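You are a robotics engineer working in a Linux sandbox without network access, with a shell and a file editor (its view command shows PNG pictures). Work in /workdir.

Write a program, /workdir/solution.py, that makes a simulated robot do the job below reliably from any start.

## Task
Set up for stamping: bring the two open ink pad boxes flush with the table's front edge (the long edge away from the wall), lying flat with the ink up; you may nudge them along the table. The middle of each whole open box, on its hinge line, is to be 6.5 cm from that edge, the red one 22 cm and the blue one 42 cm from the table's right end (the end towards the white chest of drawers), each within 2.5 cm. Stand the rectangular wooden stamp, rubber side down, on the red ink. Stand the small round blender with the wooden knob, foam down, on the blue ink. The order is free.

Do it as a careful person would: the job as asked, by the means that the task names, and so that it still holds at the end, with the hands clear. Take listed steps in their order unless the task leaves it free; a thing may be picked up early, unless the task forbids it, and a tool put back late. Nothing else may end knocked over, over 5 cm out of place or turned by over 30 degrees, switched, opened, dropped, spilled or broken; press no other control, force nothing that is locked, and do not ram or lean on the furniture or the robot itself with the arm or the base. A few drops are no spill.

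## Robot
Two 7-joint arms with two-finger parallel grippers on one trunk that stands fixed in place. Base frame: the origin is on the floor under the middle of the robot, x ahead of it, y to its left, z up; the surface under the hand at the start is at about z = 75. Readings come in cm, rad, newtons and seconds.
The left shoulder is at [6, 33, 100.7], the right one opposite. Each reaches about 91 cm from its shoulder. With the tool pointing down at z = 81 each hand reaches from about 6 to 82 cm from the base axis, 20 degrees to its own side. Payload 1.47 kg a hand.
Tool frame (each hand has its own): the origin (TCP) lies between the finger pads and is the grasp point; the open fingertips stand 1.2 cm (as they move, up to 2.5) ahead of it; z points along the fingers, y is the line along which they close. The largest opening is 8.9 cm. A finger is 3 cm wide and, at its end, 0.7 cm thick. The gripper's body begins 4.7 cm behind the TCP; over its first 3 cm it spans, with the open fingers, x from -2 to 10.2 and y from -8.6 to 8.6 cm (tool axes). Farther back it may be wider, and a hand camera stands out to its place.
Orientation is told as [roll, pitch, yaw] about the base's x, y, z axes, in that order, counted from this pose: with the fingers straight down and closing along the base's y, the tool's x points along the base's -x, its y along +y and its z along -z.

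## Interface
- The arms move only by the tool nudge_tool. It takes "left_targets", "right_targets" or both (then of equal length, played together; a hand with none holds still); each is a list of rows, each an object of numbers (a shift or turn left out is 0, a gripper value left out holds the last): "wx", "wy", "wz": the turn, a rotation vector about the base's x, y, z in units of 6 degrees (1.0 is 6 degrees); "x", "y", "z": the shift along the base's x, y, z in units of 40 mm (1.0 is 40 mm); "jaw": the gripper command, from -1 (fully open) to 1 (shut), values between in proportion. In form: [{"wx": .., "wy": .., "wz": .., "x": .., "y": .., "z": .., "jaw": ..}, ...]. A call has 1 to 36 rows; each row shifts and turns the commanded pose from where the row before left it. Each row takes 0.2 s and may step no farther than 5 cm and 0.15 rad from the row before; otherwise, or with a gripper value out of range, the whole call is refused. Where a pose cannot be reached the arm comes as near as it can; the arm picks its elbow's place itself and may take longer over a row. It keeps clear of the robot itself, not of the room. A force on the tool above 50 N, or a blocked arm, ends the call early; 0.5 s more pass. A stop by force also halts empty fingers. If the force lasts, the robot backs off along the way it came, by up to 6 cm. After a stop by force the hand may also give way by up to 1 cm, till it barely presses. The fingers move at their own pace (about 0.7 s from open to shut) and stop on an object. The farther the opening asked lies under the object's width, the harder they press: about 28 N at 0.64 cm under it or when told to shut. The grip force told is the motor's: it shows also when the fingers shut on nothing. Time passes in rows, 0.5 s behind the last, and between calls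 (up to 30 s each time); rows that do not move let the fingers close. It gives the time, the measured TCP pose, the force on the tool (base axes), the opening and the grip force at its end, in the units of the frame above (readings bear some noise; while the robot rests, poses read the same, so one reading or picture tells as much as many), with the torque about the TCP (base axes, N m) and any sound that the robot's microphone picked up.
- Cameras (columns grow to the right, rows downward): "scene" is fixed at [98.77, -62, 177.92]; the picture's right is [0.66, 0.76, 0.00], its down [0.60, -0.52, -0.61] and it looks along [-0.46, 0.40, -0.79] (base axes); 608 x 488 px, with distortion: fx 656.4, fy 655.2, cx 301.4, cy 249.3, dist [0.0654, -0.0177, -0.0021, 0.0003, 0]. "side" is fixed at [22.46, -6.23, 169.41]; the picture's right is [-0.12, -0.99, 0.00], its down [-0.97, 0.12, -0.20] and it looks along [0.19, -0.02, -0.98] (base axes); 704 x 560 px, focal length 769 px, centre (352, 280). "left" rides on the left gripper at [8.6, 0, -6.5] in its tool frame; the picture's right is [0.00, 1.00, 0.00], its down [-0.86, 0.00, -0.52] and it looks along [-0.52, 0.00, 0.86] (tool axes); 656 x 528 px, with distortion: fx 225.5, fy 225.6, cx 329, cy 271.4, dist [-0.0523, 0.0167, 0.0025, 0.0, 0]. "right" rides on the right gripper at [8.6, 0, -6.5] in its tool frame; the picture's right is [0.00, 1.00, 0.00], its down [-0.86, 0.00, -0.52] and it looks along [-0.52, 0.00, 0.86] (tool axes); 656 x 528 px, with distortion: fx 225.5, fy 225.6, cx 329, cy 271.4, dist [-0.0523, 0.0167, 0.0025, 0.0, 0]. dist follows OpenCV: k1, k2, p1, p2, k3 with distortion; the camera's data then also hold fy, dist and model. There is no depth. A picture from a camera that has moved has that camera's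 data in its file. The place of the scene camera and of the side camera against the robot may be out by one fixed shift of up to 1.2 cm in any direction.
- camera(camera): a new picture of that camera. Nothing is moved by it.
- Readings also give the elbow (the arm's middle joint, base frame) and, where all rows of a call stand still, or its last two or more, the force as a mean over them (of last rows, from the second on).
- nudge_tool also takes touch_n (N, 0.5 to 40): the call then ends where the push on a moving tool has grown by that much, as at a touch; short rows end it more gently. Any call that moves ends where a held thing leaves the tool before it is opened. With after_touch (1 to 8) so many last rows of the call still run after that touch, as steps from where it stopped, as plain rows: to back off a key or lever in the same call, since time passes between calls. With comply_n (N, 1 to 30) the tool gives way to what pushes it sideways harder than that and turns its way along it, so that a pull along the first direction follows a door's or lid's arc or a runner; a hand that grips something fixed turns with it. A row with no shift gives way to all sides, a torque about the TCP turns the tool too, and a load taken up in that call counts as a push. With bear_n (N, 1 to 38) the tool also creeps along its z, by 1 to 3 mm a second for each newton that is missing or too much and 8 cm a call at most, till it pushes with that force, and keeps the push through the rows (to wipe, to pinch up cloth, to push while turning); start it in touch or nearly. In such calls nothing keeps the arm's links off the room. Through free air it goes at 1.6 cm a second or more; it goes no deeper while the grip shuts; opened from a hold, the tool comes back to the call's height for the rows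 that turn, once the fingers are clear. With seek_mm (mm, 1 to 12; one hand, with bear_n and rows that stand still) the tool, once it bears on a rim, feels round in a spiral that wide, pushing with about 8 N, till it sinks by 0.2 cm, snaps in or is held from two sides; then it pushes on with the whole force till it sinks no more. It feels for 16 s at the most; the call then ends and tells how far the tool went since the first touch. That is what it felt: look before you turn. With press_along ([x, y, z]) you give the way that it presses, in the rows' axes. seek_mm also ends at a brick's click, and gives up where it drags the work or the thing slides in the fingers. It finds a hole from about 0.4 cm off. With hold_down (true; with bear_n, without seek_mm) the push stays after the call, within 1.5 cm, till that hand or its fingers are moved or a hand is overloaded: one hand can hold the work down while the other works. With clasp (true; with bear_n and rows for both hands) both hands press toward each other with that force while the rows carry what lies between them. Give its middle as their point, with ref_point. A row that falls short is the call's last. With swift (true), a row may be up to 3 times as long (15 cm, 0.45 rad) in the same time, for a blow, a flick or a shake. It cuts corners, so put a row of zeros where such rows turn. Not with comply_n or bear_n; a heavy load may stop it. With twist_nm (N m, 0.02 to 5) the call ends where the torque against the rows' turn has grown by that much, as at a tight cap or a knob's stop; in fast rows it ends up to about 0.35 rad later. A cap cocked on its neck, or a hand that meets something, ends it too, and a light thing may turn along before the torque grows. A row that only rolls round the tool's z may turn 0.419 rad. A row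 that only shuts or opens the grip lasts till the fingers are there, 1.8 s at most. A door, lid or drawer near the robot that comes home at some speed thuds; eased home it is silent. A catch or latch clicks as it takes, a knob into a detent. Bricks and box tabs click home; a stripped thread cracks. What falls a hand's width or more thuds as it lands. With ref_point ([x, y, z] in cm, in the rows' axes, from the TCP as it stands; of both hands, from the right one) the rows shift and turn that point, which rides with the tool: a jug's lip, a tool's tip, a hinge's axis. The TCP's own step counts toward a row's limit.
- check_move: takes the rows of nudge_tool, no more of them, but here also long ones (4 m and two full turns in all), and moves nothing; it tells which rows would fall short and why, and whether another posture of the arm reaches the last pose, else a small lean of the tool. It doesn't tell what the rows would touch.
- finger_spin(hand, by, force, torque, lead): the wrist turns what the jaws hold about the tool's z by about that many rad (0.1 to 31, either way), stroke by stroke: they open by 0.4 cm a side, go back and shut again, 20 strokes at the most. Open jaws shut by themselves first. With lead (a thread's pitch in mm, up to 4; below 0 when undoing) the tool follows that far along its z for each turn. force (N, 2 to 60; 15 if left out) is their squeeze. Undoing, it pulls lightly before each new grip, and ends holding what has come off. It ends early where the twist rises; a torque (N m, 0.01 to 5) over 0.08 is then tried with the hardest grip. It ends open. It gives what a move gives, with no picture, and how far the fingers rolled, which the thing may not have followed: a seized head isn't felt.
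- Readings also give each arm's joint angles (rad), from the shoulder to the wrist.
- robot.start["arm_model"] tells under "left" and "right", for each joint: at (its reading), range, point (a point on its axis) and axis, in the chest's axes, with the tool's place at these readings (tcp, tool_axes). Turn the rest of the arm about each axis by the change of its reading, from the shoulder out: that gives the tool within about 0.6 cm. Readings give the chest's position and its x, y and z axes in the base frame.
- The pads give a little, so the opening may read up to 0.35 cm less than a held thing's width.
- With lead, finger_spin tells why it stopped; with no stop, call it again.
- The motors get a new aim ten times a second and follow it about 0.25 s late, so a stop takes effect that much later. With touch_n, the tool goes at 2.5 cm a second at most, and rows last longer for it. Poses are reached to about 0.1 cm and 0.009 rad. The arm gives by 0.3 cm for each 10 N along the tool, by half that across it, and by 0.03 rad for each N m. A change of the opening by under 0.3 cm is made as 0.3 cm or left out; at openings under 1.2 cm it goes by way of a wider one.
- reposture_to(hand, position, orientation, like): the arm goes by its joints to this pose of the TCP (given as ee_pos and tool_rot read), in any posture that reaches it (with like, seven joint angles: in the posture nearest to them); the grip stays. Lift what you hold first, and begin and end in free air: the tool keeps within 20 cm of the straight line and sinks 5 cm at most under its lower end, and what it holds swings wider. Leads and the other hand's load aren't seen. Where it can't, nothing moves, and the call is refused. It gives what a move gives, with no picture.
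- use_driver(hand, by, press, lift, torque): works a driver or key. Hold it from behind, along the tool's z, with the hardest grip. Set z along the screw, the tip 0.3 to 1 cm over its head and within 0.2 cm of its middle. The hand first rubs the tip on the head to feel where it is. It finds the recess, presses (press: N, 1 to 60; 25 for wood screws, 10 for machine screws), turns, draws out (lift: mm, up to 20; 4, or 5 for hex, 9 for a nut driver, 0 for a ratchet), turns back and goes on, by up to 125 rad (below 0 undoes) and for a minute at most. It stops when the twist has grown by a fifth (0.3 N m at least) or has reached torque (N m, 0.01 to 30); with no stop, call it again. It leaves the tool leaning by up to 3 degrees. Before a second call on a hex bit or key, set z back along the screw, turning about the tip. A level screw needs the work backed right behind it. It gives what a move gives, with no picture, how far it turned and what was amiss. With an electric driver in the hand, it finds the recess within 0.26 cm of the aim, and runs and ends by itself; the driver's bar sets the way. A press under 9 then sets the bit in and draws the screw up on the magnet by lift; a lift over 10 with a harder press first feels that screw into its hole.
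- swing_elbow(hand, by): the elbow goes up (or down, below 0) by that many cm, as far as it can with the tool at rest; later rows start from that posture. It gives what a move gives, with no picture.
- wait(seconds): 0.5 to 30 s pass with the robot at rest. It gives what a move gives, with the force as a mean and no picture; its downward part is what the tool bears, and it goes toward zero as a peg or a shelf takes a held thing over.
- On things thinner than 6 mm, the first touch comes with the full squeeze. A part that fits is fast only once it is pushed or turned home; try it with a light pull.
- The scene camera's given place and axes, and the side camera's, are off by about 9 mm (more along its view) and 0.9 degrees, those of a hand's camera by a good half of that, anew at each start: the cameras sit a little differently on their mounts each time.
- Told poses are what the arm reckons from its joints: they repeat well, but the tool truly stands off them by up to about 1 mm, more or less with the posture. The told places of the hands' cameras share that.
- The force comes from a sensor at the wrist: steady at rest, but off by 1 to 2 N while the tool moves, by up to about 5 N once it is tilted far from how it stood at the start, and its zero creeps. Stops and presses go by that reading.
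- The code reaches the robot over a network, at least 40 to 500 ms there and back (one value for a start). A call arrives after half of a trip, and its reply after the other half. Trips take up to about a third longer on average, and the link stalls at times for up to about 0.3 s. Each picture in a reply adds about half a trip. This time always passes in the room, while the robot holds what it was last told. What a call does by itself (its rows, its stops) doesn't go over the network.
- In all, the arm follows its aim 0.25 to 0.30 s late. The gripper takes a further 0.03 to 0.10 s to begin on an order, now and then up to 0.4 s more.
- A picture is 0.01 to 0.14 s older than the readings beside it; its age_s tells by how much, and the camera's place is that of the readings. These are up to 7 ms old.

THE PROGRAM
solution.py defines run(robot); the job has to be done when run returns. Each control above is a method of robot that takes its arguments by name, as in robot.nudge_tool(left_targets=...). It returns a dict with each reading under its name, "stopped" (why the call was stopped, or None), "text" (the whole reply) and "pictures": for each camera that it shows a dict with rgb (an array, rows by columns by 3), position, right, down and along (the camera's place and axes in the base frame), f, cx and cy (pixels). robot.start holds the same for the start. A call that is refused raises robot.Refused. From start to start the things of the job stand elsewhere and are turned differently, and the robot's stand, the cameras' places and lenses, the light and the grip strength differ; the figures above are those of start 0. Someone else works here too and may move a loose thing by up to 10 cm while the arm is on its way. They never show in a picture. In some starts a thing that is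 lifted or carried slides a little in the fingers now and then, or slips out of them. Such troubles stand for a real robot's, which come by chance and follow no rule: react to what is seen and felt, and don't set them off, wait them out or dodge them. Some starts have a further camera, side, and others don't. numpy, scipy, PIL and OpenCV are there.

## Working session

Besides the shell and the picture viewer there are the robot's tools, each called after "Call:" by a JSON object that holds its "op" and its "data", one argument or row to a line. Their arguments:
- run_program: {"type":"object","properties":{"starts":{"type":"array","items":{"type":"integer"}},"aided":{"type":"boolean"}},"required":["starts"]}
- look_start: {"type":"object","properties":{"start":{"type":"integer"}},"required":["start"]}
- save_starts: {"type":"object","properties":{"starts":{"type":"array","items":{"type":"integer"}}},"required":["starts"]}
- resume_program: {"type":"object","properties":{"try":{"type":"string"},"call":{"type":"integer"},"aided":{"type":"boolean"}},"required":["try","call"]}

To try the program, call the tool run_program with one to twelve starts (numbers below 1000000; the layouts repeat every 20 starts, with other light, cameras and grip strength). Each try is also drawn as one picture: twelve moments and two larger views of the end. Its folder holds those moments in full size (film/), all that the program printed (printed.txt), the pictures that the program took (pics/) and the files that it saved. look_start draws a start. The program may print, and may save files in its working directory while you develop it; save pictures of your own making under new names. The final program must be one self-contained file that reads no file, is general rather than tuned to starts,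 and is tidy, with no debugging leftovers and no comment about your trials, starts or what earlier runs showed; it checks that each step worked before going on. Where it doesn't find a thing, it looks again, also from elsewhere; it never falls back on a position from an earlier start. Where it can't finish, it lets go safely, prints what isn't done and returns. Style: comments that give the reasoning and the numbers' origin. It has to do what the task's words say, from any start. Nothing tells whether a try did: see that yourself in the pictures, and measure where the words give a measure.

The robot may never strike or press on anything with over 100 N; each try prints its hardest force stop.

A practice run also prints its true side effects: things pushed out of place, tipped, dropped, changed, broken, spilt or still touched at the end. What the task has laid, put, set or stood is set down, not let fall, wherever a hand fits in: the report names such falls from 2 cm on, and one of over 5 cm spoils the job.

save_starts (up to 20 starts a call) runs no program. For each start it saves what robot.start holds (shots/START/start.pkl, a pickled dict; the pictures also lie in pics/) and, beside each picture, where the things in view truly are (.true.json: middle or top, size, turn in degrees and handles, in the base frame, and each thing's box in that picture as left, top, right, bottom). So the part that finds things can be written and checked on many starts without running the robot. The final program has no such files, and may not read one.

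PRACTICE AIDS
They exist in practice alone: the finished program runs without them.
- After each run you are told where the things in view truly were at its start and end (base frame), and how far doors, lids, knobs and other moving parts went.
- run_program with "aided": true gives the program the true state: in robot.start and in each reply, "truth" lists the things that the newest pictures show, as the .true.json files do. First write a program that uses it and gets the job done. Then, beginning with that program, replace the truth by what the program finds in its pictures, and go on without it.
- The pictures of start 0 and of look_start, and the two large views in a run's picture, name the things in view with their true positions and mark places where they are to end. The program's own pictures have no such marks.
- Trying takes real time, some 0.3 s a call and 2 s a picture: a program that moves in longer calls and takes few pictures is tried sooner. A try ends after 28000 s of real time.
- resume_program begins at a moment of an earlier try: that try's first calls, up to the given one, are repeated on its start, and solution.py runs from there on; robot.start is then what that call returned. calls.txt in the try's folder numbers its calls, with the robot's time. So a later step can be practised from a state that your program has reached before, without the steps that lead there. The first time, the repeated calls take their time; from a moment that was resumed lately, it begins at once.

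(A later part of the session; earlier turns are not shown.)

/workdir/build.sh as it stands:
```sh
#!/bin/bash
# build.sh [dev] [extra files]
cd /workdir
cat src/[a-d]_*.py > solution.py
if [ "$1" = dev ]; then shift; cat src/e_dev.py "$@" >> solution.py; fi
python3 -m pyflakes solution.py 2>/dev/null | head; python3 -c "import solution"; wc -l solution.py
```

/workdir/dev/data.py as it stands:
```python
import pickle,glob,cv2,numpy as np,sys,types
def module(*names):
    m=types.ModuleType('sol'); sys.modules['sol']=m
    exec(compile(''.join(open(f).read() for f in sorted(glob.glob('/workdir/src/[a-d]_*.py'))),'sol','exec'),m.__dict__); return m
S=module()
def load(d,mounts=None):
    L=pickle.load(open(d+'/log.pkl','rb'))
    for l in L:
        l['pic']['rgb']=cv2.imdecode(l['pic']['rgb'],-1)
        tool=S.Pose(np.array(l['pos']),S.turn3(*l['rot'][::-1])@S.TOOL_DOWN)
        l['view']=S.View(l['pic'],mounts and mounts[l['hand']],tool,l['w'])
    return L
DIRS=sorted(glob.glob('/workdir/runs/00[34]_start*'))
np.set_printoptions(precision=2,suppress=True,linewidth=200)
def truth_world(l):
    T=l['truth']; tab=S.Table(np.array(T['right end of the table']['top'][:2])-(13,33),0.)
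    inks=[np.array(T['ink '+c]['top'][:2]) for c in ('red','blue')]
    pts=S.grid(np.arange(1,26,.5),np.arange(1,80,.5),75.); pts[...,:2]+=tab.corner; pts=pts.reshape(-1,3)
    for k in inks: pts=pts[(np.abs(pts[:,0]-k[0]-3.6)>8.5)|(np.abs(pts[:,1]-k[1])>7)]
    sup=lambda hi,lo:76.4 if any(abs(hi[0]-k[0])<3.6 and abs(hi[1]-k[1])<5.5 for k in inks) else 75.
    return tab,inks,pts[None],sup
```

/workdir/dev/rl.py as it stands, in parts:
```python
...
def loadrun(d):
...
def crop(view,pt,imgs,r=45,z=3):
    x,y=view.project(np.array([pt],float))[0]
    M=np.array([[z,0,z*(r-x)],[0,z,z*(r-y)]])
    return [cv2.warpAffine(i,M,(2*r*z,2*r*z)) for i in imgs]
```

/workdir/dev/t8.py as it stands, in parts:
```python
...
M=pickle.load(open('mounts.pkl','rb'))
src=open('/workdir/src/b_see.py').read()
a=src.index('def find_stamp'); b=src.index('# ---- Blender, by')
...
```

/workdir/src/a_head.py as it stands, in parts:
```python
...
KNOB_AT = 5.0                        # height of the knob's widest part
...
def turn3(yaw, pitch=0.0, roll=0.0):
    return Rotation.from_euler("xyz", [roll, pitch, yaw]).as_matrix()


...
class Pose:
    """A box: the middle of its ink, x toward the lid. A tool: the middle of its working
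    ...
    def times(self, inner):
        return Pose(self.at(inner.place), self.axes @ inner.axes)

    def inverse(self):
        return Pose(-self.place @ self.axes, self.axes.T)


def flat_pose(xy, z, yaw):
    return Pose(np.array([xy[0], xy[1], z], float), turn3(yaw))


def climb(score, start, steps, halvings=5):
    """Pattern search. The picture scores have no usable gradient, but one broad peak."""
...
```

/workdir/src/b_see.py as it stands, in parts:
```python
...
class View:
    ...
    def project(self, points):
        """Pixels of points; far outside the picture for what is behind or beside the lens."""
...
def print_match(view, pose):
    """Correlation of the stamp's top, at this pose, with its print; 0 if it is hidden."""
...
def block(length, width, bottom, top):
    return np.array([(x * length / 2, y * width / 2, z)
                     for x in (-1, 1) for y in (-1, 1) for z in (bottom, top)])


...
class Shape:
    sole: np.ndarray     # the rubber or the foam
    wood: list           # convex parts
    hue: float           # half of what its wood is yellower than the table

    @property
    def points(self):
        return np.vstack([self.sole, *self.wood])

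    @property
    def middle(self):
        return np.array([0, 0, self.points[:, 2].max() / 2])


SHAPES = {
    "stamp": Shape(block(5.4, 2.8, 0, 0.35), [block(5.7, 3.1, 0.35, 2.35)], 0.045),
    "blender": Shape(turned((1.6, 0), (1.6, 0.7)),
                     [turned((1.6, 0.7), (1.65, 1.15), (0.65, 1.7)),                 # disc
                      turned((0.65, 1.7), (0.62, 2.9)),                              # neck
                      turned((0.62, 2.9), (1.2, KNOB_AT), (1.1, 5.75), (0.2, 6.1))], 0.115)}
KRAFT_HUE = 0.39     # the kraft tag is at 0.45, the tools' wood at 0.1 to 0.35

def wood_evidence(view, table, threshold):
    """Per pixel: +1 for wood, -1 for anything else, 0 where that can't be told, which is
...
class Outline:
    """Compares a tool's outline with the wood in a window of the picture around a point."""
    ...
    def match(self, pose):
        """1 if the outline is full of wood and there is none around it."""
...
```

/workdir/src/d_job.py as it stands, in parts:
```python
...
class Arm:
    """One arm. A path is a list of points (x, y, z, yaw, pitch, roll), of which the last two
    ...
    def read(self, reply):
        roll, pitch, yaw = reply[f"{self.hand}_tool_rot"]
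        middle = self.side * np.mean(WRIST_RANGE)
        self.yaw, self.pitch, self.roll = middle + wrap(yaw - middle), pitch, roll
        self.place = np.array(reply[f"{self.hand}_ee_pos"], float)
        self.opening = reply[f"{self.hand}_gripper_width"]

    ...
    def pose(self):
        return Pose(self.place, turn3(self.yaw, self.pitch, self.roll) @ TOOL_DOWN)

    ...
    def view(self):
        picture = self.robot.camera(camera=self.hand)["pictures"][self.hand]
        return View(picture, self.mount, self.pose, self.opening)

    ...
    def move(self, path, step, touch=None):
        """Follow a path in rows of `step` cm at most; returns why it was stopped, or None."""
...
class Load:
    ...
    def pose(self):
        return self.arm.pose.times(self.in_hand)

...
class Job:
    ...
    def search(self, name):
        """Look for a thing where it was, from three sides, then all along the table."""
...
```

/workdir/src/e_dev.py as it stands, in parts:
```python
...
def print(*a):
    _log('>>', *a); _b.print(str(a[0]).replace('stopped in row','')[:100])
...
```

View /workdir/runs/013_start118/film.png

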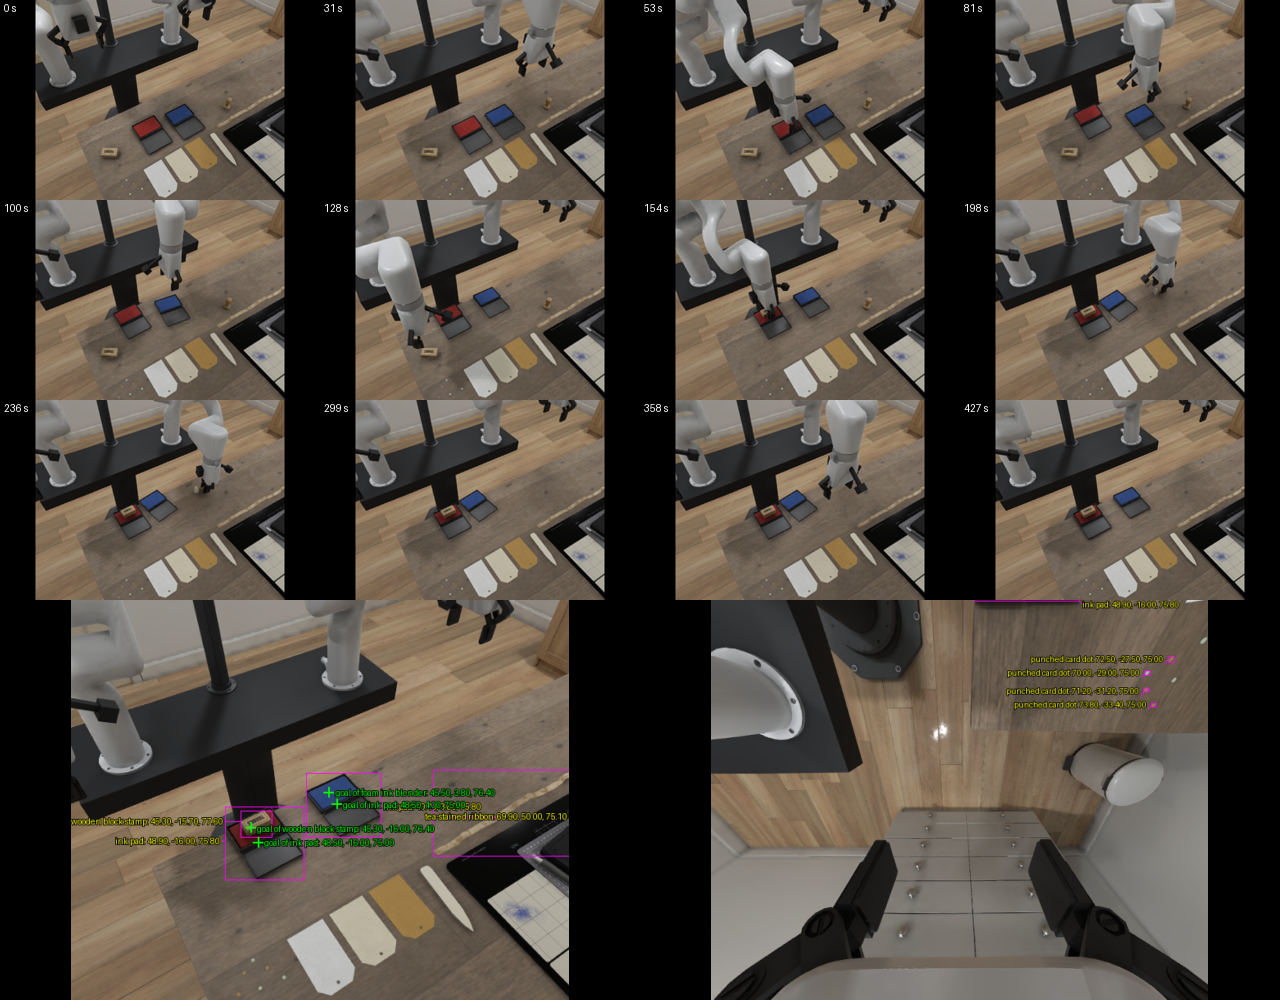

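```bash
cd /workdir && for s in 117 118; do awk '$4=="camera"{n++} n>=29 && n<=31' runs/013_start$s/calls.txt | tr '\n' ';'; echo; done
cat > dev/x4.py <<'E'

def run(robot):
    r=robot.camera(camera='left')
    T={t['name']:t for t in r['truth']}
    _b.print(r['left_ee_pos'],r['left_gripper_width'],r['left_ft_force'],{k:v for k,v in T.get('foam ink blender',{}).items() if k in('centre','tilt')})
    r=robot.camera(camera='scene')
    T={t['name']:t for t in r['truth']}
    _b.print({k:v for k,v in T.get('foam ink blender',{}).items() if k in('centre','tilt')})
E
./build.sh dev dev/x4.py
```

```text
87 165.2 s camera;88 167.1 s nudge_tool;89 168.6 s nudge_tool;90 175.8 s nudge_tool;91 176.0 s camera;92 177.5 s nudge_tool;93 182.0 s nudge_tool;94 183.5 s nudge_tool;95 184.9 s nudge_tool;96 186.3 s nudge_tool;97 188.1 s nudge_tool;98 189.6 s nudge_tool;99 191.3 s nudge_tool;100 191.4 s camera;101 195.2 s nudge_tool;
87 176.2 s camera;88 178.3 s nudge_tool;89 179.9 s nudge_tool;90 186.9 s nudge_tool;91 187.1 s camera;92 188.9 s nudge_tool;93 193.3 s nudge_tool;94 194.7 s nudge_tool;95 196.3 s nudge_tool;96 198.1 s nudge_tool;97 199.9 s nudge_tool;98 201.6 s nudge_tool;99 203.4 s nudge_tool;100 203.7 s camera;101 207.7 s nudge_tool;
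1586 solution.py
```

Call:
{"op": "resume_program", "data": {
  "try": "013_start117",
  "call": 93,
  "aided": true
}}

```text
start 117: the program crashed; ended at 182 s after 1 calls; force stops 0; side effects: blender tipped; blender is still touched; picture: runs/014_start117/film.png
truly, at the start (base frame, cm): ink pad middle [55.6, 4.6, 75.8], turned -90.0 degrees; right end of the table top [50.0, -5.0, 75.0], turned -90.0 degrees; ink pad middle [52.5, -14.2, 75.8], turned -90.0 degrees; wooden block stamp middle [52.9, -31.3, 76.2], turned 140.0 degrees; ink red top [48.9, -14.2, 76.4], turned -90.0 degrees; foam ink blender middle [61.3, 23.8, 78.0], turned -91.0 degrees; ink blue top [52.0, 4.6, 76.4], turned -90.0 degrees; white gift tag middle [71.0, -18.5, 75.0], turned -90.0 degrees; cream gift tag middle [71.0, -9.5, 75.0], turned -90.0 degrees; kraft gift tag middle [71.0, -0.5, 75.0], turned -90.0 degrees
truly, at the end (base frame, cm): ink pad middle [42.5, -2.2, 75.8], turned -81.0 degrees; right end of the table top [50.0, -5.0, 75.0], turned -90.0 degrees; ink pad middle [43.8, -16.1, 75.8], turned -90.0 degrees; wooden block stamp middle [40.2, -15.9, 77.6], turned 90.0 degrees; ink red top [40.2, -16.1, 76.4], turned -90.0 degrees; foam ink blender middle [45.6, 18.7, 78.4], turned -103.0 degrees; ink blue top [38.9, -2.7, 76.4], turned -81.0 degrees; bone folder middle [74.0, 7.5, 75.3], turned -6.0 degrees; kraft gift tag middle [71.0, -0.5, 75.0], turned -90.0 degrees; tea-stained ribbon middle [64.9, 50.0, 75.1], its own corners [[64.5, 87.4, 75.2], [64.5, 12.8, 75.0], [65.8, 12.8, 75.2], [65.8, 87.3, 75.3]], 100% lying open; craft pick middle [81.9, 28.8, 76.4], turned -171.0 degrees; cream gift tag middle [71.0, -9.5,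 75.0], turned -90.0 degrees; punched card dot middle [65.0, -29.0, 75.0], turned 110.0 degrees; punched card dot middle [66.2, -31.2, 75.0], turned -10.0 degrees; punched card dot middle [68.8, -33.4, 75.0], turned 70.0 degrees; punched card dot middle [67.5, -27.5, 75.0], turned -90.0 degrees
Traceback (most recent call last):
  File "solution.py", line 1583, in run
    _b.print(r['left_ee_pos'],r['left_gripper_width'],r['left_ft_force'],{k:v for k,v in T.get('foam ink blender',{}).items() if k in('centre','tilt')})
             ~^^^^^^^^^^^^^^^
KeyError: 'left_ee_pos'
```

Call:
{"op": "resume_program", "data": {
  "try": "013_start117",
  "call": 91,
  "aided": true
}}

```text
start 117: the program crashed; ended at 176 s after 1 calls; force stops 0; side effects: blender is still touched; picture: runs/015_start117/film.png
truly, at the start (base frame, cm): ink pad middle [55.6, 4.6, 75.8], turned -90.0 degrees; right end of the table top [50.0, -5.0, 75.0], turned -90.0 degrees; ink pad middle [52.5, -14.2, 75.8], turned -90.0 degrees; wooden block stamp middle [52.9, -31.3, 76.2], turned 140.0 degrees; ink red top [48.9, -14.2, 76.4], turned -90.0 degrees; foam ink blender middle [61.3, 23.8, 78.0], turned -91.0 degrees; ink blue top [52.0, 4.6, 76.4], turned -90.0 degrees; white gift tag middle [71.0, -18.5, 75.0], turned -90.0 degrees; cream gift tag middle [71.0, -9.5, 75.0], turned -90.0 degrees; kraft gift tag middle [71.0, -0.5, 75.0], turned -90.0 degrees
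truly, at the end (base frame, cm): ink pad middle [42.5, -2.2, 75.8], turned -81.0 degrees; right end of the table top [50.0, -5.0, 75.0], turned -90.0 degrees; ink pad middle [43.8, -16.1, 75.8], turned -90.0 degrees; wooden block stamp middle [40.2, -15.9, 77.6], turned 90.0 degrees; ink red top [40.2, -16.1, 76.4], turned -90.0 degrees; foam ink blender middle [40.4, 4.7, 79.4], turned -99.0 degrees; ink blue top [38.9, -2.7, 76.4], turned -81.0 degrees; kraft gift tag middle [71.0, -0.5, 75.0], turned -90.0 degrees; bone folder middle [74.0, 7.5, 75.3], turned -6.0 degrees; cream gift tag middle [71.0, -9.5, 75.0], turned -90.0 degrees; white gift tag middle [71.0, -18.5, 75.0], turned -90.0 degrees; punched card dot middle [65.0, -29.0, 75.0], turned 110.0 degrees; punched card dot middle [66.2, -31.2, 75.0], turned -10.0 degrees; punched card dot middle [68.8, -33.4, 75.0], turned 70.0 degrees; punched card dot middle [67.5, -27.5, 75.0], turned -90.0 degrees; punched card dot middle [69.8, -30.0, 75.0], turned -50.0 degrees
Traceback (most recent call last):
  File "solution.py", line 1583, in run
    _b.print(r['left_ee_pos'],r['left_gripper_width'],r['left_ft_force'],{k:v for k,v in T.get('foam ink blender',{}).items() if k in('centre','tilt')})
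             ~^^^^^^^^^^^^^^^
KeyError: 'left_ee_pos'
```

```bash
cd /workdir && for d in runs/01[23]_*; do echo -n "${d##*start}: "; grep -h 'grip [12]\.\| stop ' $d/dbg.txt | sed -E 's/.*grip [0-9.]+ -> ([0-9.]+) \[ *\S+ +\S+ +([0-9.]+) *\].*/g\1@\2/; s/ *stop (l|r)\w+ \[ *\S+ +\S+ +([0-9.]+) *\] (\S+).*/s\3@\2/' | tr '\n' ' '; echo; done; cat > dev/t13.py <<'E'
from rl import *
rows=[]
for d,ns in (('013_start117',(29,30)),('013_start118',(29,30)),('013_start119',(26,27))):
    get=loadrun(d); rows.append(np.vstack([cv2.resize(get(n)[0].rgb[170:420,190:470,::-1],None,fx=1.5,fy=1.5) for n in ns]))
cv2.imwrite('/workdir/v/e.png',np.hstack(rows))
E
cd dev; grep -n 'grip 1.55' -A1 ../runs/013_start119/dbg.txt | cut -c1-50; python3 t13.py
```

```text
100: g3.21@77.97 s3.21@79.41 g2.35@79.73 s2.35@81.12 
101: g3.19@77.87 s2.4@80.18 g3.19@77.95 s3.19@79.36 g2.33@79.86 s2.33@81.42 
102: g3.2@77.97 s3.2@79.39 g2.32@79.77 s2.32@81.14 
103: g3.19@77.97 s3.19@79.37 g2.33@79.76 s2.33@81.18 
104: g3.2@77.97 s3.2@79.37 g2.36@79.79 s2.36@81.2 
105: g3.21@77.94 s3.21@79.32 g2.37@79.73 s2.37@81.12 
106: g3.2@78. s3.2@79.39 g2.32@79.84 s2.32@81.24 
107: g3.19@77.92 s3.19@79.34 g2.35@79.75 s2.32@81.25 
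108: g3.2@77.99 s3.2@79.41 g2.38@79.92 s2.38@81.29 
109: g3.2@77.98 s3.2@79.37 g2.32@79.78 s2.32@81.18 
110: g3.2@78. s3.2@79.38 g2.32@79.9 s2.32@81.28 
111: g3.19@78.02 s3.19@79.45 g2.35@79.79 s2.35@81.15 
112: g3.21@77.99 s3.21@79.4 g2.32@79.73 s2.32@81.12 
113: g3.2@77.92 s3.2@79.34 g2.31@79.72 s2.31@81.1 
114: g3.18@77.98 s3.18@79.39 g2.33@79.76 s2.33@81.17 
115: g3.19@77.99 s3.19@79.4 g2.33@79.78 s2.33@81.18 
116: g3.19@77.89 s3.19@79.28 g2.32@79.75 s2.32@81.16 
117: g3.19@77.88 s3.19@79.28 g2.36@79.77 s2.36@80.78 s2.36@80.77 g2.36@77.9 s2.36@80.36 g2.32@79.73 s2.32@81.16 
118: g3.2@77.97 s3.2@79.4 g2.31@79.74 s2.45@80.7 s2.45@80.7 g2.36@77.71 s1.51@78.83 
119: g3.2@77.91 s3.2@79.31 g2.31@79.76 s2.31@81.16 
120: g3.19@77.93 s3.19@79.38 g2.35@79.83 s2.35@81.22 
121: g3.2@77.98 s3.2@79.3 g2.31@79.76 s2.31@81.15 
122: g3.18@77.96 s3.18@79.38 g2.33@79.72 s2.33@81.14 
123: g3.19@77.92 s3.19@79.37 g2.31@79.76 s2.31@81.16 
41:  grip 1.55 -> 2.31 [58.11 23.38 79.76] 1.57
42-  view 27 z83 
```

View /workdir/v/e.png

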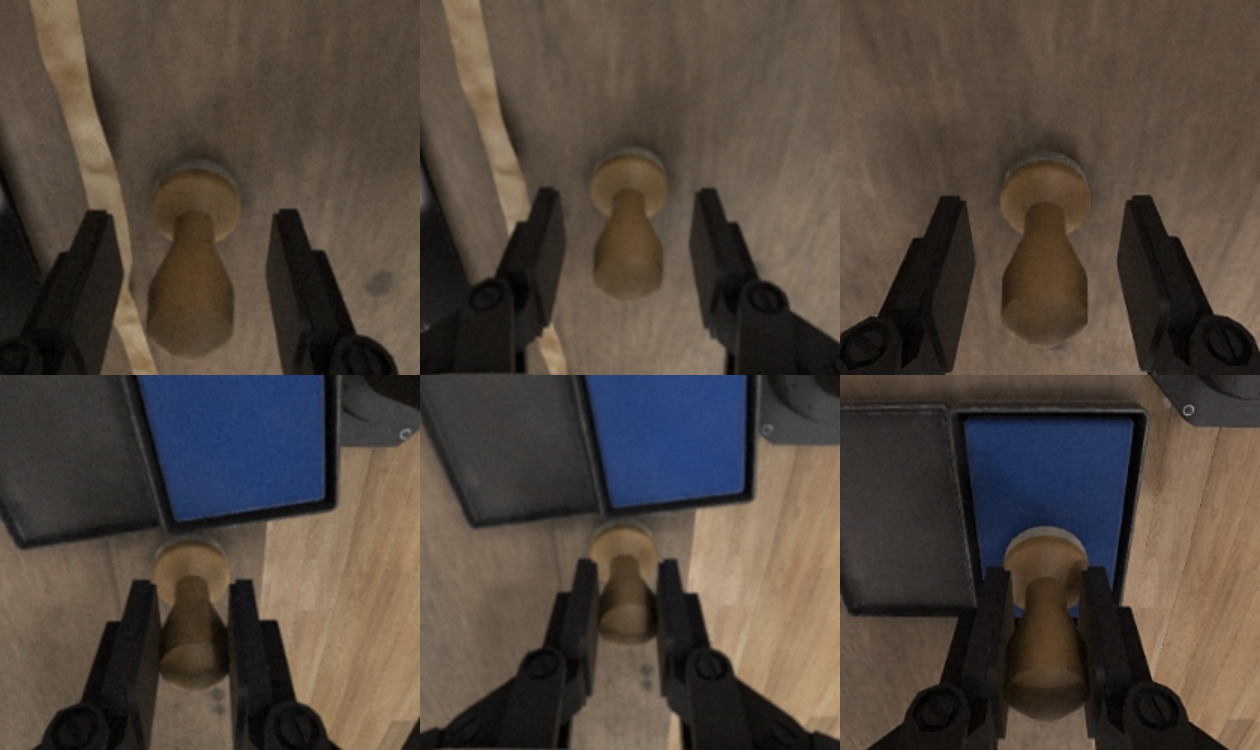

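```bash
cd /workdir && cat > dev/x4.py <<'E'

def run(robot):
    arm=Arm(robot,'left')
    def tell():
        r=robot.camera(camera='left')
        T={t['name']:t for t in r['truth']}; t=T.get('foam ink blender')
        _b.print(arm.place.round(1),arm.opening,t and (np.array(t['centre'])-arm.place).round(1),t and t['tilt'],T.get('ink blue',{}).get('top'))
    tell()
    a=arm.place.copy(); b=np.array([40.3,3.95,a[2]])
    for f in np.linspace(0,1,12)[1:]:
        p=a+(b-a)*f; p[2]+=np.interp(f,(.45,.6),(0,2.1))
        arm.move([(*p,arm.yaw)],1.0); tell()
E
./build.sh dev dev/x4.py
```

```text
1590 solution.py
```

Call:
{"op": "resume_program", "data": {
  "try": "013_start117",
  "call": 89,
  "aided": true
}}

```text
start 117: the program ran to its end; ended at 190 s after 23 calls; force stops 0; side effects: blender tipped; picture: runs/016_start117/film.png
truly, at the start (base frame, cm): ink pad middle [55.6, 4.6, 75.8], turned -90.0 degrees; right end of the table top [50.0, -5.0, 75.0], turned -90.0 degrees; ink pad middle [52.5, -14.2, 75.8], turned -90.0 degrees; wooden block stamp middle [52.9, -31.3, 76.2], turned 140.0 degrees; ink red top [48.9, -14.2, 76.4], turned -90.0 degrees; foam ink blender middle [61.3, 23.8, 78.0], turned -91.0 degrees; ink blue top [52.0, 4.6, 76.4], turned -90.0 degrees; white gift tag middle [71.0, -18.5, 75.0], turned -90.0 degrees; cream gift tag middle [71.0, -9.5, 75.0], turned -90.0 degrees; kraft gift tag middle [71.0, -0.5, 75.0], turned -90.0 degrees
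truly, at the end (base frame, cm): ink pad middle [41.9, 0.2, 75.8], turned -97.0 degrees; right end of the table top [50.0, -5.0, 75.0], turned -90.0 degrees; ink pad middle [43.8, -16.1, 75.8], turned -90.0 degrees; wooden block stamp middle [40.2, -15.9, 77.6], turned 90.0 degrees; ink red top [40.2, -16.1, 76.4], turned -90.0 degrees; foam ink blender middle [40.2, 6.1, 77.3], turned -37.0 degrees; ink blue top [38.4, 0.7, 76.4], turned -97.0 degrees; kraft gift tag middle [71.0, -0.5, 75.0], turned -90.0 degrees; bone folder middle [74.0, 7.5, 75.3], turned -6.0 degrees; cream gift tag middle [71.0, -9.5, 75.0], turned -90.0 degrees; white gift tag middle [71.0, -18.5, 75.0], turned -90.0 degrees; punched card dot middle [65.0, -29.0, 75.0], turned 110.0 degrees; punched card dot middle [66.2, -31.2, 75.0], turned -10.0 degrees; punched card dot middle [68.8, -33.4, 75.0], turned 70.0 degrees; punched card dot middle [67.5, -27.5, 75.0], turned -90.0 degrees; punched card dot middle [69.8, -30.0, 75.0], turned -50.0 degrees
[61.3 23.9 80.8] 2.36 [-0.  -0.1 -1.8] 1 [40.4, 3.8, 76.4]
[59.4 22.1 80.8] 2.36 [ 0.  -0.1 -1.8] 1 [40.4, 3.8, 76.4]
[57.5 20.2 80.7] 2.36 [ 0.  -0.  -1.7] 0 [40.4, 3.8, 76.4]
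[55.6 18.4 80.7] 2.36 [ 0.  -0.  -1.7] 1 [40.4, 3.8, 76.4]
[53.6 16.6 80.8] 2.36 [-0.  -0.  -1.7] 0 [40.4, 3.8, 76.4]
[51.8 14.8 80.8] 2.36 [-0.  -0.  -1.7] 1 [40.4, 3.8, 76.4]
[49.8 13.  82.1] 2.36 [ 0.  -0.1 -1.7] 1 [40.4, 3.8, 76.4]
[47.9 11.2 82.9] 2.24 [ 0.4  0.  -4.5] 9 [40.4, 3.8, 76.4]
[46.1  9.4 82.9] 2.24 [ 0.3  0.1 -4.6] 9 [39.6, 2.9, 76.4]
[44.2  7.6 82.9] 2.24 [ 0.4  0.3 -4.6] 13 [39.0, 1.8, 76.4]
[42.3  5.8 82.9] 2.24 [ 0.5  0.8 -4.5] 25 [38.6, 1.0, 76.4]
[40.2  4.  82.7] 1.48 [ 0.   2.1 -5.4] 75 [38.4, 0.7, 76.4]
```

```bash
cd /workdir && python3 - <<'E'
def sub(f,a,b,n=1):
    s=open(f).read(); assert s.count(a)>=1,(f,a); assert n is None or s.count(a)==n,(f,a,s.count(a)); open(f,'w').write(s.replace(a,b))
d='src/d_job.py'; c='src/c_scene.py'; b='src/b_see.py'
sub(b,'''    hue: float           # half of what its wood is yellower than the table
''','''    hue: float           # half of what its wood is yellower than the table
    pinch: tuple         # the point between the fingers
''')
sub(b,"[block(5.7, 3.1, 0.35, 2.35)], 0.045)","[block(5.7, 3.1, 0.35, 2.35)], 0.045, (0, 0, 1.2))")
sub(b,"(0.2, 6.1))], 0.115)}","(0.2, 6.1))],\n                     0.115, (0, 0, KNOB_AT))}")
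open(b,'a').write('''

def follow_held(view, table, tool, pose):
    """A held tool can slide along the fingers and swing about the line between them.
    Returns its pose as the picture has it, and by how much that fits better (cm^2)."""
    shape, (_, across, along) = SHAPES[tool], view.tool.axes.T
    outline = Outline(view, wood_evidence(view, table, shape.hue), shape, pose.at(shape.middle))

    def at(p):
        axes = Rotation.from_rotvec(across * p[1]).as_matrix() @ pose.axes
        return Pose(pose.at(shape.pinch) + along * p[0] - axes @ shape.pinch, axes)

    fits = [climb(lambda p: outline.gain(at(p)), (slide, 0), (0.4, 0.12), 3) for slide in (0, 1.2, 2.4)]
    best, gain = max(fits, key=lambda fit: fit[1])
    return at(best), gain - outline.gain(pose), best, outline.match(at(best)), outline.match(pose)
''')
E
cat > dev/t14.py <<'E'
from rl import *
import time
for d in sorted(glob.glob('/workdir/runs/01[23]_*')):
    d=d.split('/')[-1]; get=loadrun(d); L=open('/workdir/runs/'+d+'/dbg.txt').read().split('\n'); o=[]
    for i,l in enumerate(L):
        m=re.match(r'  grip (2.40|1.55) -> \S+ \[(.*)\] (\S+)',l)
        if not m or not L[i+1].startswith('  view'): continue
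        tool='stamp' if m[1]=='2.40' else 'blender'
        q=re.search(tool+r'\[([^]]*)\]/(-?\d+)',L[i-1]) or re.search(tool+r'\[([^]]*)\]/(-?\d+)',L[i-2])
        p=np.array(q[1].split(),float); pose=S.flat_pose(p,p[2],np.radians(float(q[2])))
        hand=S.Pose(np.array(m[2].split(),float),S.turn3(float(m[3]))@S.TOOL_DOWN)
        v,sc=get(int(L[i+1].split()[1])); t0=time.time()
        r=S.follow_held(v,sc.table,tool,v.tool.times(hand.inverse().times(pose)))
        o.append('%s +%.1f %s m%.2f/%.2f'%(tool[0],r[1],r[2],r[3],r[4]))
    print(d[-3:],*o,sep=' | ')
print(time.time()-t0)
E
cd dev && python3 t14.py
```

```text
100 | s +0.1 [0.   0.03] m0.98/0.98 | b +0.2 [ 0.4  -0.09] m0.96/0.92
101 | s +0.4 [-0.1   0.06] m0.90/0.87 | b +0.3 [ 0.1  -0.06] m0.91/0.88
102 | s +0.2 [0.1  0.03] m0.85/0.84 | b +0.3 [ 0.3  -0.09] m0.91/0.87
103 | s +0.6 [ 0.3  -0.03] m0.94/0.91 | b +0.1 [ 0.1  -0.03] m0.94/0.93
104 | s +0.8 [0.2  0.03] m0.86/0.82 | b +0.3 [ 0.2  -0.06] m0.96/0.93
105 | s +0.3 [0.1  0.03] m0.97/0.96 | b +0.2 [ 0.1  -0.06] m0.96/0.94
106 | s +0.0 [0. 0.] m0.99/0.99 | b +0.2 [ 0.1  -0.06] m0.95/0.92
107 | s +0.2 [0.   0.09] m0.97/0.95 | b +0.2 [ 0.1  -0.06] m0.93/0.91
108 | s +0.1 [0.   0.06] m0.93/0.91 | b +0.1 [ 0.1  -0.06] m0.98/0.96
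109 | s +0.4 [0.2  0.03] m0.96/0.93 | b +0.2 [ 0.2  -0.09] m0.99/0.96
110 | s +0.4 [0.1  0.03] m0.88/0.85 | b +0.3 [ 0.2  -0.06] m0.95/0.92
111 | s +0.3 [0.1  0.06] m0.97/0.95 | b +0.4 [ 0.3  -0.09] m0.95/0.90
112 | s +0.5 [0.1 0. ] m0.96/0.94 | b +0.2 [ 0.3  -0.06] m0.95/0.91
113 | s +0.7 [0.2  0.03] m0.97/0.94 | b +0.5 [ 0.3  -0.06] m0.96/0.91
114 | s +0.4 [-0.1   0.06] m0.98/0.95 | b +0.2 [ 0.2  -0.06] m0.98/0.94
115 | s +0.7 [0.2 0. ] m0.99/0.97 | b +0.3 [ 0.2  -0.06] m0.96/0.93
116 | s +0.0 [0. 0.] m0.95/0.95 | b +0.2 [ 0.2  -0.06] m0.97/0.94
117 | s +0.5 [0.   0.06] m0.97/0.94 | b +2.8 [ 1.4  -0.24] m0.95/0.70 | b +0.2 [ 0.1  -0.06] m0.97/0.95
118 | s +0.0 [0.   0.03] m0.95/0.95 | b +2.5 [ 1.4  -0.21] m0.93/0.69
119 | s +0.6 [-0.1   0.06] m0.96/0.92 | b +0.3 [ 0.3  -0.09] m0.98/0.94
120 | s +0.7 [0.2 0. ] m0.98/0.95 | b +0.3 [ 0.2  -0.06] m0.95/0.91
121 | s +0.4 [-0.1   0.06] m0.95/0.92 | b +0.2 [ 0.1  -0.06] m0.96/0.94
122 | s +1.6 [1.3  0.48] m0.87/0.75 | b +0.3 [ 0.2  -0.06] m0.94/0.91
123 | s +0.2 [0.   0.03] m0.95/0.94 | b +0.3 [ 0.4  -0.12] m0.95/0.90
0.02119612693786621
```

```bash
cd /workdir/dev && cat > t15.py <<'E'
from rl import *
ims=[]
for d in sorted(glob.glob('/workdir/runs/01[23]_*')):
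    d=d.split('/')[-1]; get=loadrun(d); L=open('/workdir/runs/'+d+'/dbg.txt').read().split('\n'); o=[]
    for i,l in enumerate(L):
        m=re.match(r'  grip (2.40) -> \S+ \[(.*)\] (\S+)',l)
        if not m or not L[i+1].startswith('  view'): continue
        tool='stamp'
        q=re.search(tool+r'\[([^]]*)\]/(-?\d+)',L[i-1]) or re.search(tool+r'\[([^]]*)\]/(-?\d+)',L[i-2])
        p=np.array(q[1].split(),float); pose=S.flat_pose(p,p[2],np.radians(float(q[2])))
        hand=S.Pose(np.array(m[2].split(),float),S.turn3(float(m[3]))@S.TOOL_DOWN)
        v,sc=get(int(L[i+1].split()[1])); pose=v.tool.times(hand.inverse().times(pose)); shape=S.SHAPES[tool]; _,across,along=v.tool.axes.T
        def at(p):
            axes=S.Rotation.from_rotvec(across*p[1]).as_matrix()@pose.axes
            return S.Pose(pose.at(shape.pinch)+along*p[0]-axes@shape.pinch,axes)
        fits=[S.climb(lambda p:S.print_match(v,at(p)),(s,0),(.4,.12),3) for s in(0,1.2)]
        b,g=max(fits,key=lambda f:f[1])
        print(d[-3:],b,'%.2f %.2f'%(g,S.print_match(v,pose)),'%.2f'%S.print_match(v,at((1.2,0))),end=' | ')
        if d[-3:] in('122','102','104'):
            ev=S.wood_evidence(v,sc.table,shape.hue); e=cv2.cvtColor(((ev+1)*127).astype(np.uint8),cv2.COLOR_GRAY2BGR)
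            px=v.project(pose.at(shape.wood[0])); cv2.polylines(e,[cv2.convexHull(px.astype(np.int32))],True,(0,0,255),1)
            ims+=crop(v,pose.at(shape.middle),[v.rgb[...,::-1].copy(),e],r=100,z=1)
cv2.imwrite('/workdir/v/e.png',np.hstack(ims))
E
python3 t15.py
```

```text
100 [0. 0.] 0.71 0.71 0.46 | 101 [0.8 0.3] 0.55 0.48 0.43 | 102 [0. 0.] 0.78 0.78 0.46 | 103 [0.5  0.09] 0.69 0.67 0.52 | 104 [0.1 0. ] 0.74 0.66 0.38 | 105 [0. 0.] 0.86 0.86 0.50 | 106 [0. 0.] 0.81 0.81 0.44 | 107 [1.   0.36] 0.55 0.50 0.34 | 108 [0. 0.] 0.60 0.60 0.27 | 109 [0.4  0.09] 0.66 0.64 0.37 | 110 [0. 0.] 0.80 0.80 0.42 | 111 [0. 0.] 0.52 0.52 0.13 | 112 [0. 0.] 0.79 0.79 0.36 | 113 [0.1 0. ] 0.83 0.78 0.48 | 114 [-0.1   0.03] 0.72 0.65 0.37 | 115 [0.1 0. ] 0.79 0.74 0.58 | 116 [-0.1  0. ] 0.61 0.59 0.32 | 117 [0.   0.03] 0.75 0.75 0.32 | 118 [0. 0.] 0.84 0.84 0.39 | 119 [-0.4  -0.06] 0.43 0.28 -0.08 | 120 [0.1 0. ] 0.84 0.74 0.54 | 121 [0.   0.06] 0.72 0.71 0.37 | 122 [0. 0.] 0.55 0.55 0.44 | 123 [0. 0.] 0.60 0.60 0.28 | 
```

View /workdir/v/e.png

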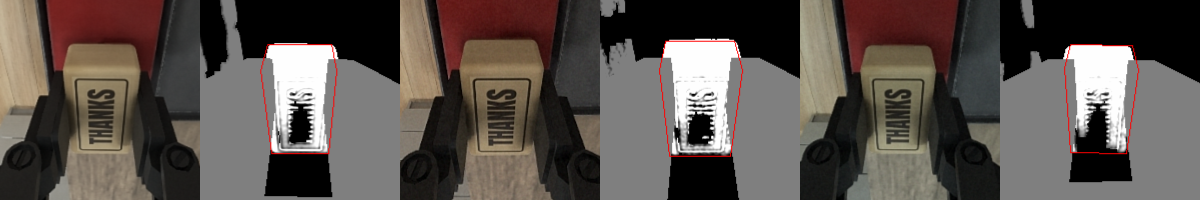

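```bash
cd /workdir && python3 - <<'E'
s=open('src/b_see.py').read()
i=s.index('def follow_held')
s=s[:i]+'''def follow_held(view, table, tool, pose):
    """The pose of a held tool, if it has shifted in the fingers, else None. It can slide
    along them, and the round knob can also swing about the line between them."""
    shape, (_, across, along) = SHAPES[tool], view.tool.axes.T
    outline = Outline(view, wood_evidence(view, table, shape.hue), shape, pose.at(shape.middle))

    def at(p):
        axes = Rotation.from_rotvec(across * p[1]).as_matrix() @ pose.axes
        return Pose(pose.at(shape.pinch) + along * p[0] - axes @ shape.pinch, axes)

    def score(p):    # from so near, the stamp's top is too pale for its outline alone
        return outline.gain(at(p)) + (10 * print_match(view, at(p)) if tool == "stamp" else 0)

    steps = (0.4, 0.12 if tool == "blender" else 0)
    best, top = max((climb(score, (slide, 0), steps, 3) for slide in (0, 1.2, 2.4)), key=lambda fit: fit[1])
    follow_held.last = np.array([*best, top - score((0, 0))])
    # One that sits fast is fitted within 0.4 cm and 0.12 rad, and gains under 0.6 cm^2 by it.
    shifted_far = best[0] > 0.6 or abs(best[1]) > 0.2
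    return at(best) if shifted_far and top - score((0, 0)) > 0.8 else None
'''
open('src/b_see.py','w').write(s)
s=open('dev/t14.py').read()
s=s[:s.index("        r=S.follow_held")]+'''        for off in (0,.6,1,1.5,2.5):
            p=v.tool.times(hand.inverse().times(pose)); p.place[2]+=off
            r=S.follow_held(v,sc.table,tool,p)
            if tool=='blender' and d[-3:] in('117','118') and int(L[i+1].split()[1])==30: print(off,S.follow_held.last)
            else: R[tool,off].append([bool(r),*S.follow_held.last])
for k in sorted(R):
    a=np.array(R[k]); print(k,len(a),'hit',int(a[:,0].sum()),a[:,1:].min(0),a[:,1:].max(0))
'''
s=s.replace('import time','import time,collections; R=collections.defaultdict(list)')
open('dev/t14.py','w').write(s)
E
cd dev && python3 t14.py
```

```text
0 [ 1.4  -0.24  2.77]
0.6 [ 2.   -0.24  4.6 ]
1 [ 2.4  -0.24  5.79]
1.5 [ 2.9  -0.24  7.25]
2.5 [ 3.9  -0.24  8.03]
0 [ 1.4  -0.21  2.47]
0.6 [ 2.   -0.21  3.91]
1 [ 2.4  -0.21  4.36]
1.5 [ 2.9  -0.21  4.43]
2.5 [ 3.9  -0.21  4.32]
('blender', 0) 23 hit 0 [ 0.1  -0.12  0.1 ] [ 0.4  -0.03  0.46]
('blender', 0.6) 23 hit 23 [ 0.7  -0.12  1.81] [ 1.   -0.03  2.49]
('blender', 1) 23 hit 23 [ 1.1  -0.12  2.73] [ 1.4  -0.03  3.75]
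('blender', 1.5) 23 hit 23 [ 1.6  -0.12  2.87] [ 2.   -0.03  5.41]
('blender', 2.5) 23 hit 23 [ 2.6  -0.12  2.76] [ 3.   -0.03  7.17]
('stamp', 0) 24 hit 0 [-0.2  0.   0. ] [0.2  0.   1.48]
('stamp', 0.6) 24 hit 19 [0.4  0.   2.03] [1.3  0.   7.42]
('stamp', 1) 24 hit 24 [0.8  0.   5.03] [ 1.8   0.   10.87]
('stamp', 1.5) 24 hit 24 [1.3  0.   7.89] [ 1.7   0.   14.62]
('stamp', 2.5) 24 hit 24 [ 2.3  0.  11.1] [ 2.7   0.   19.75]
```

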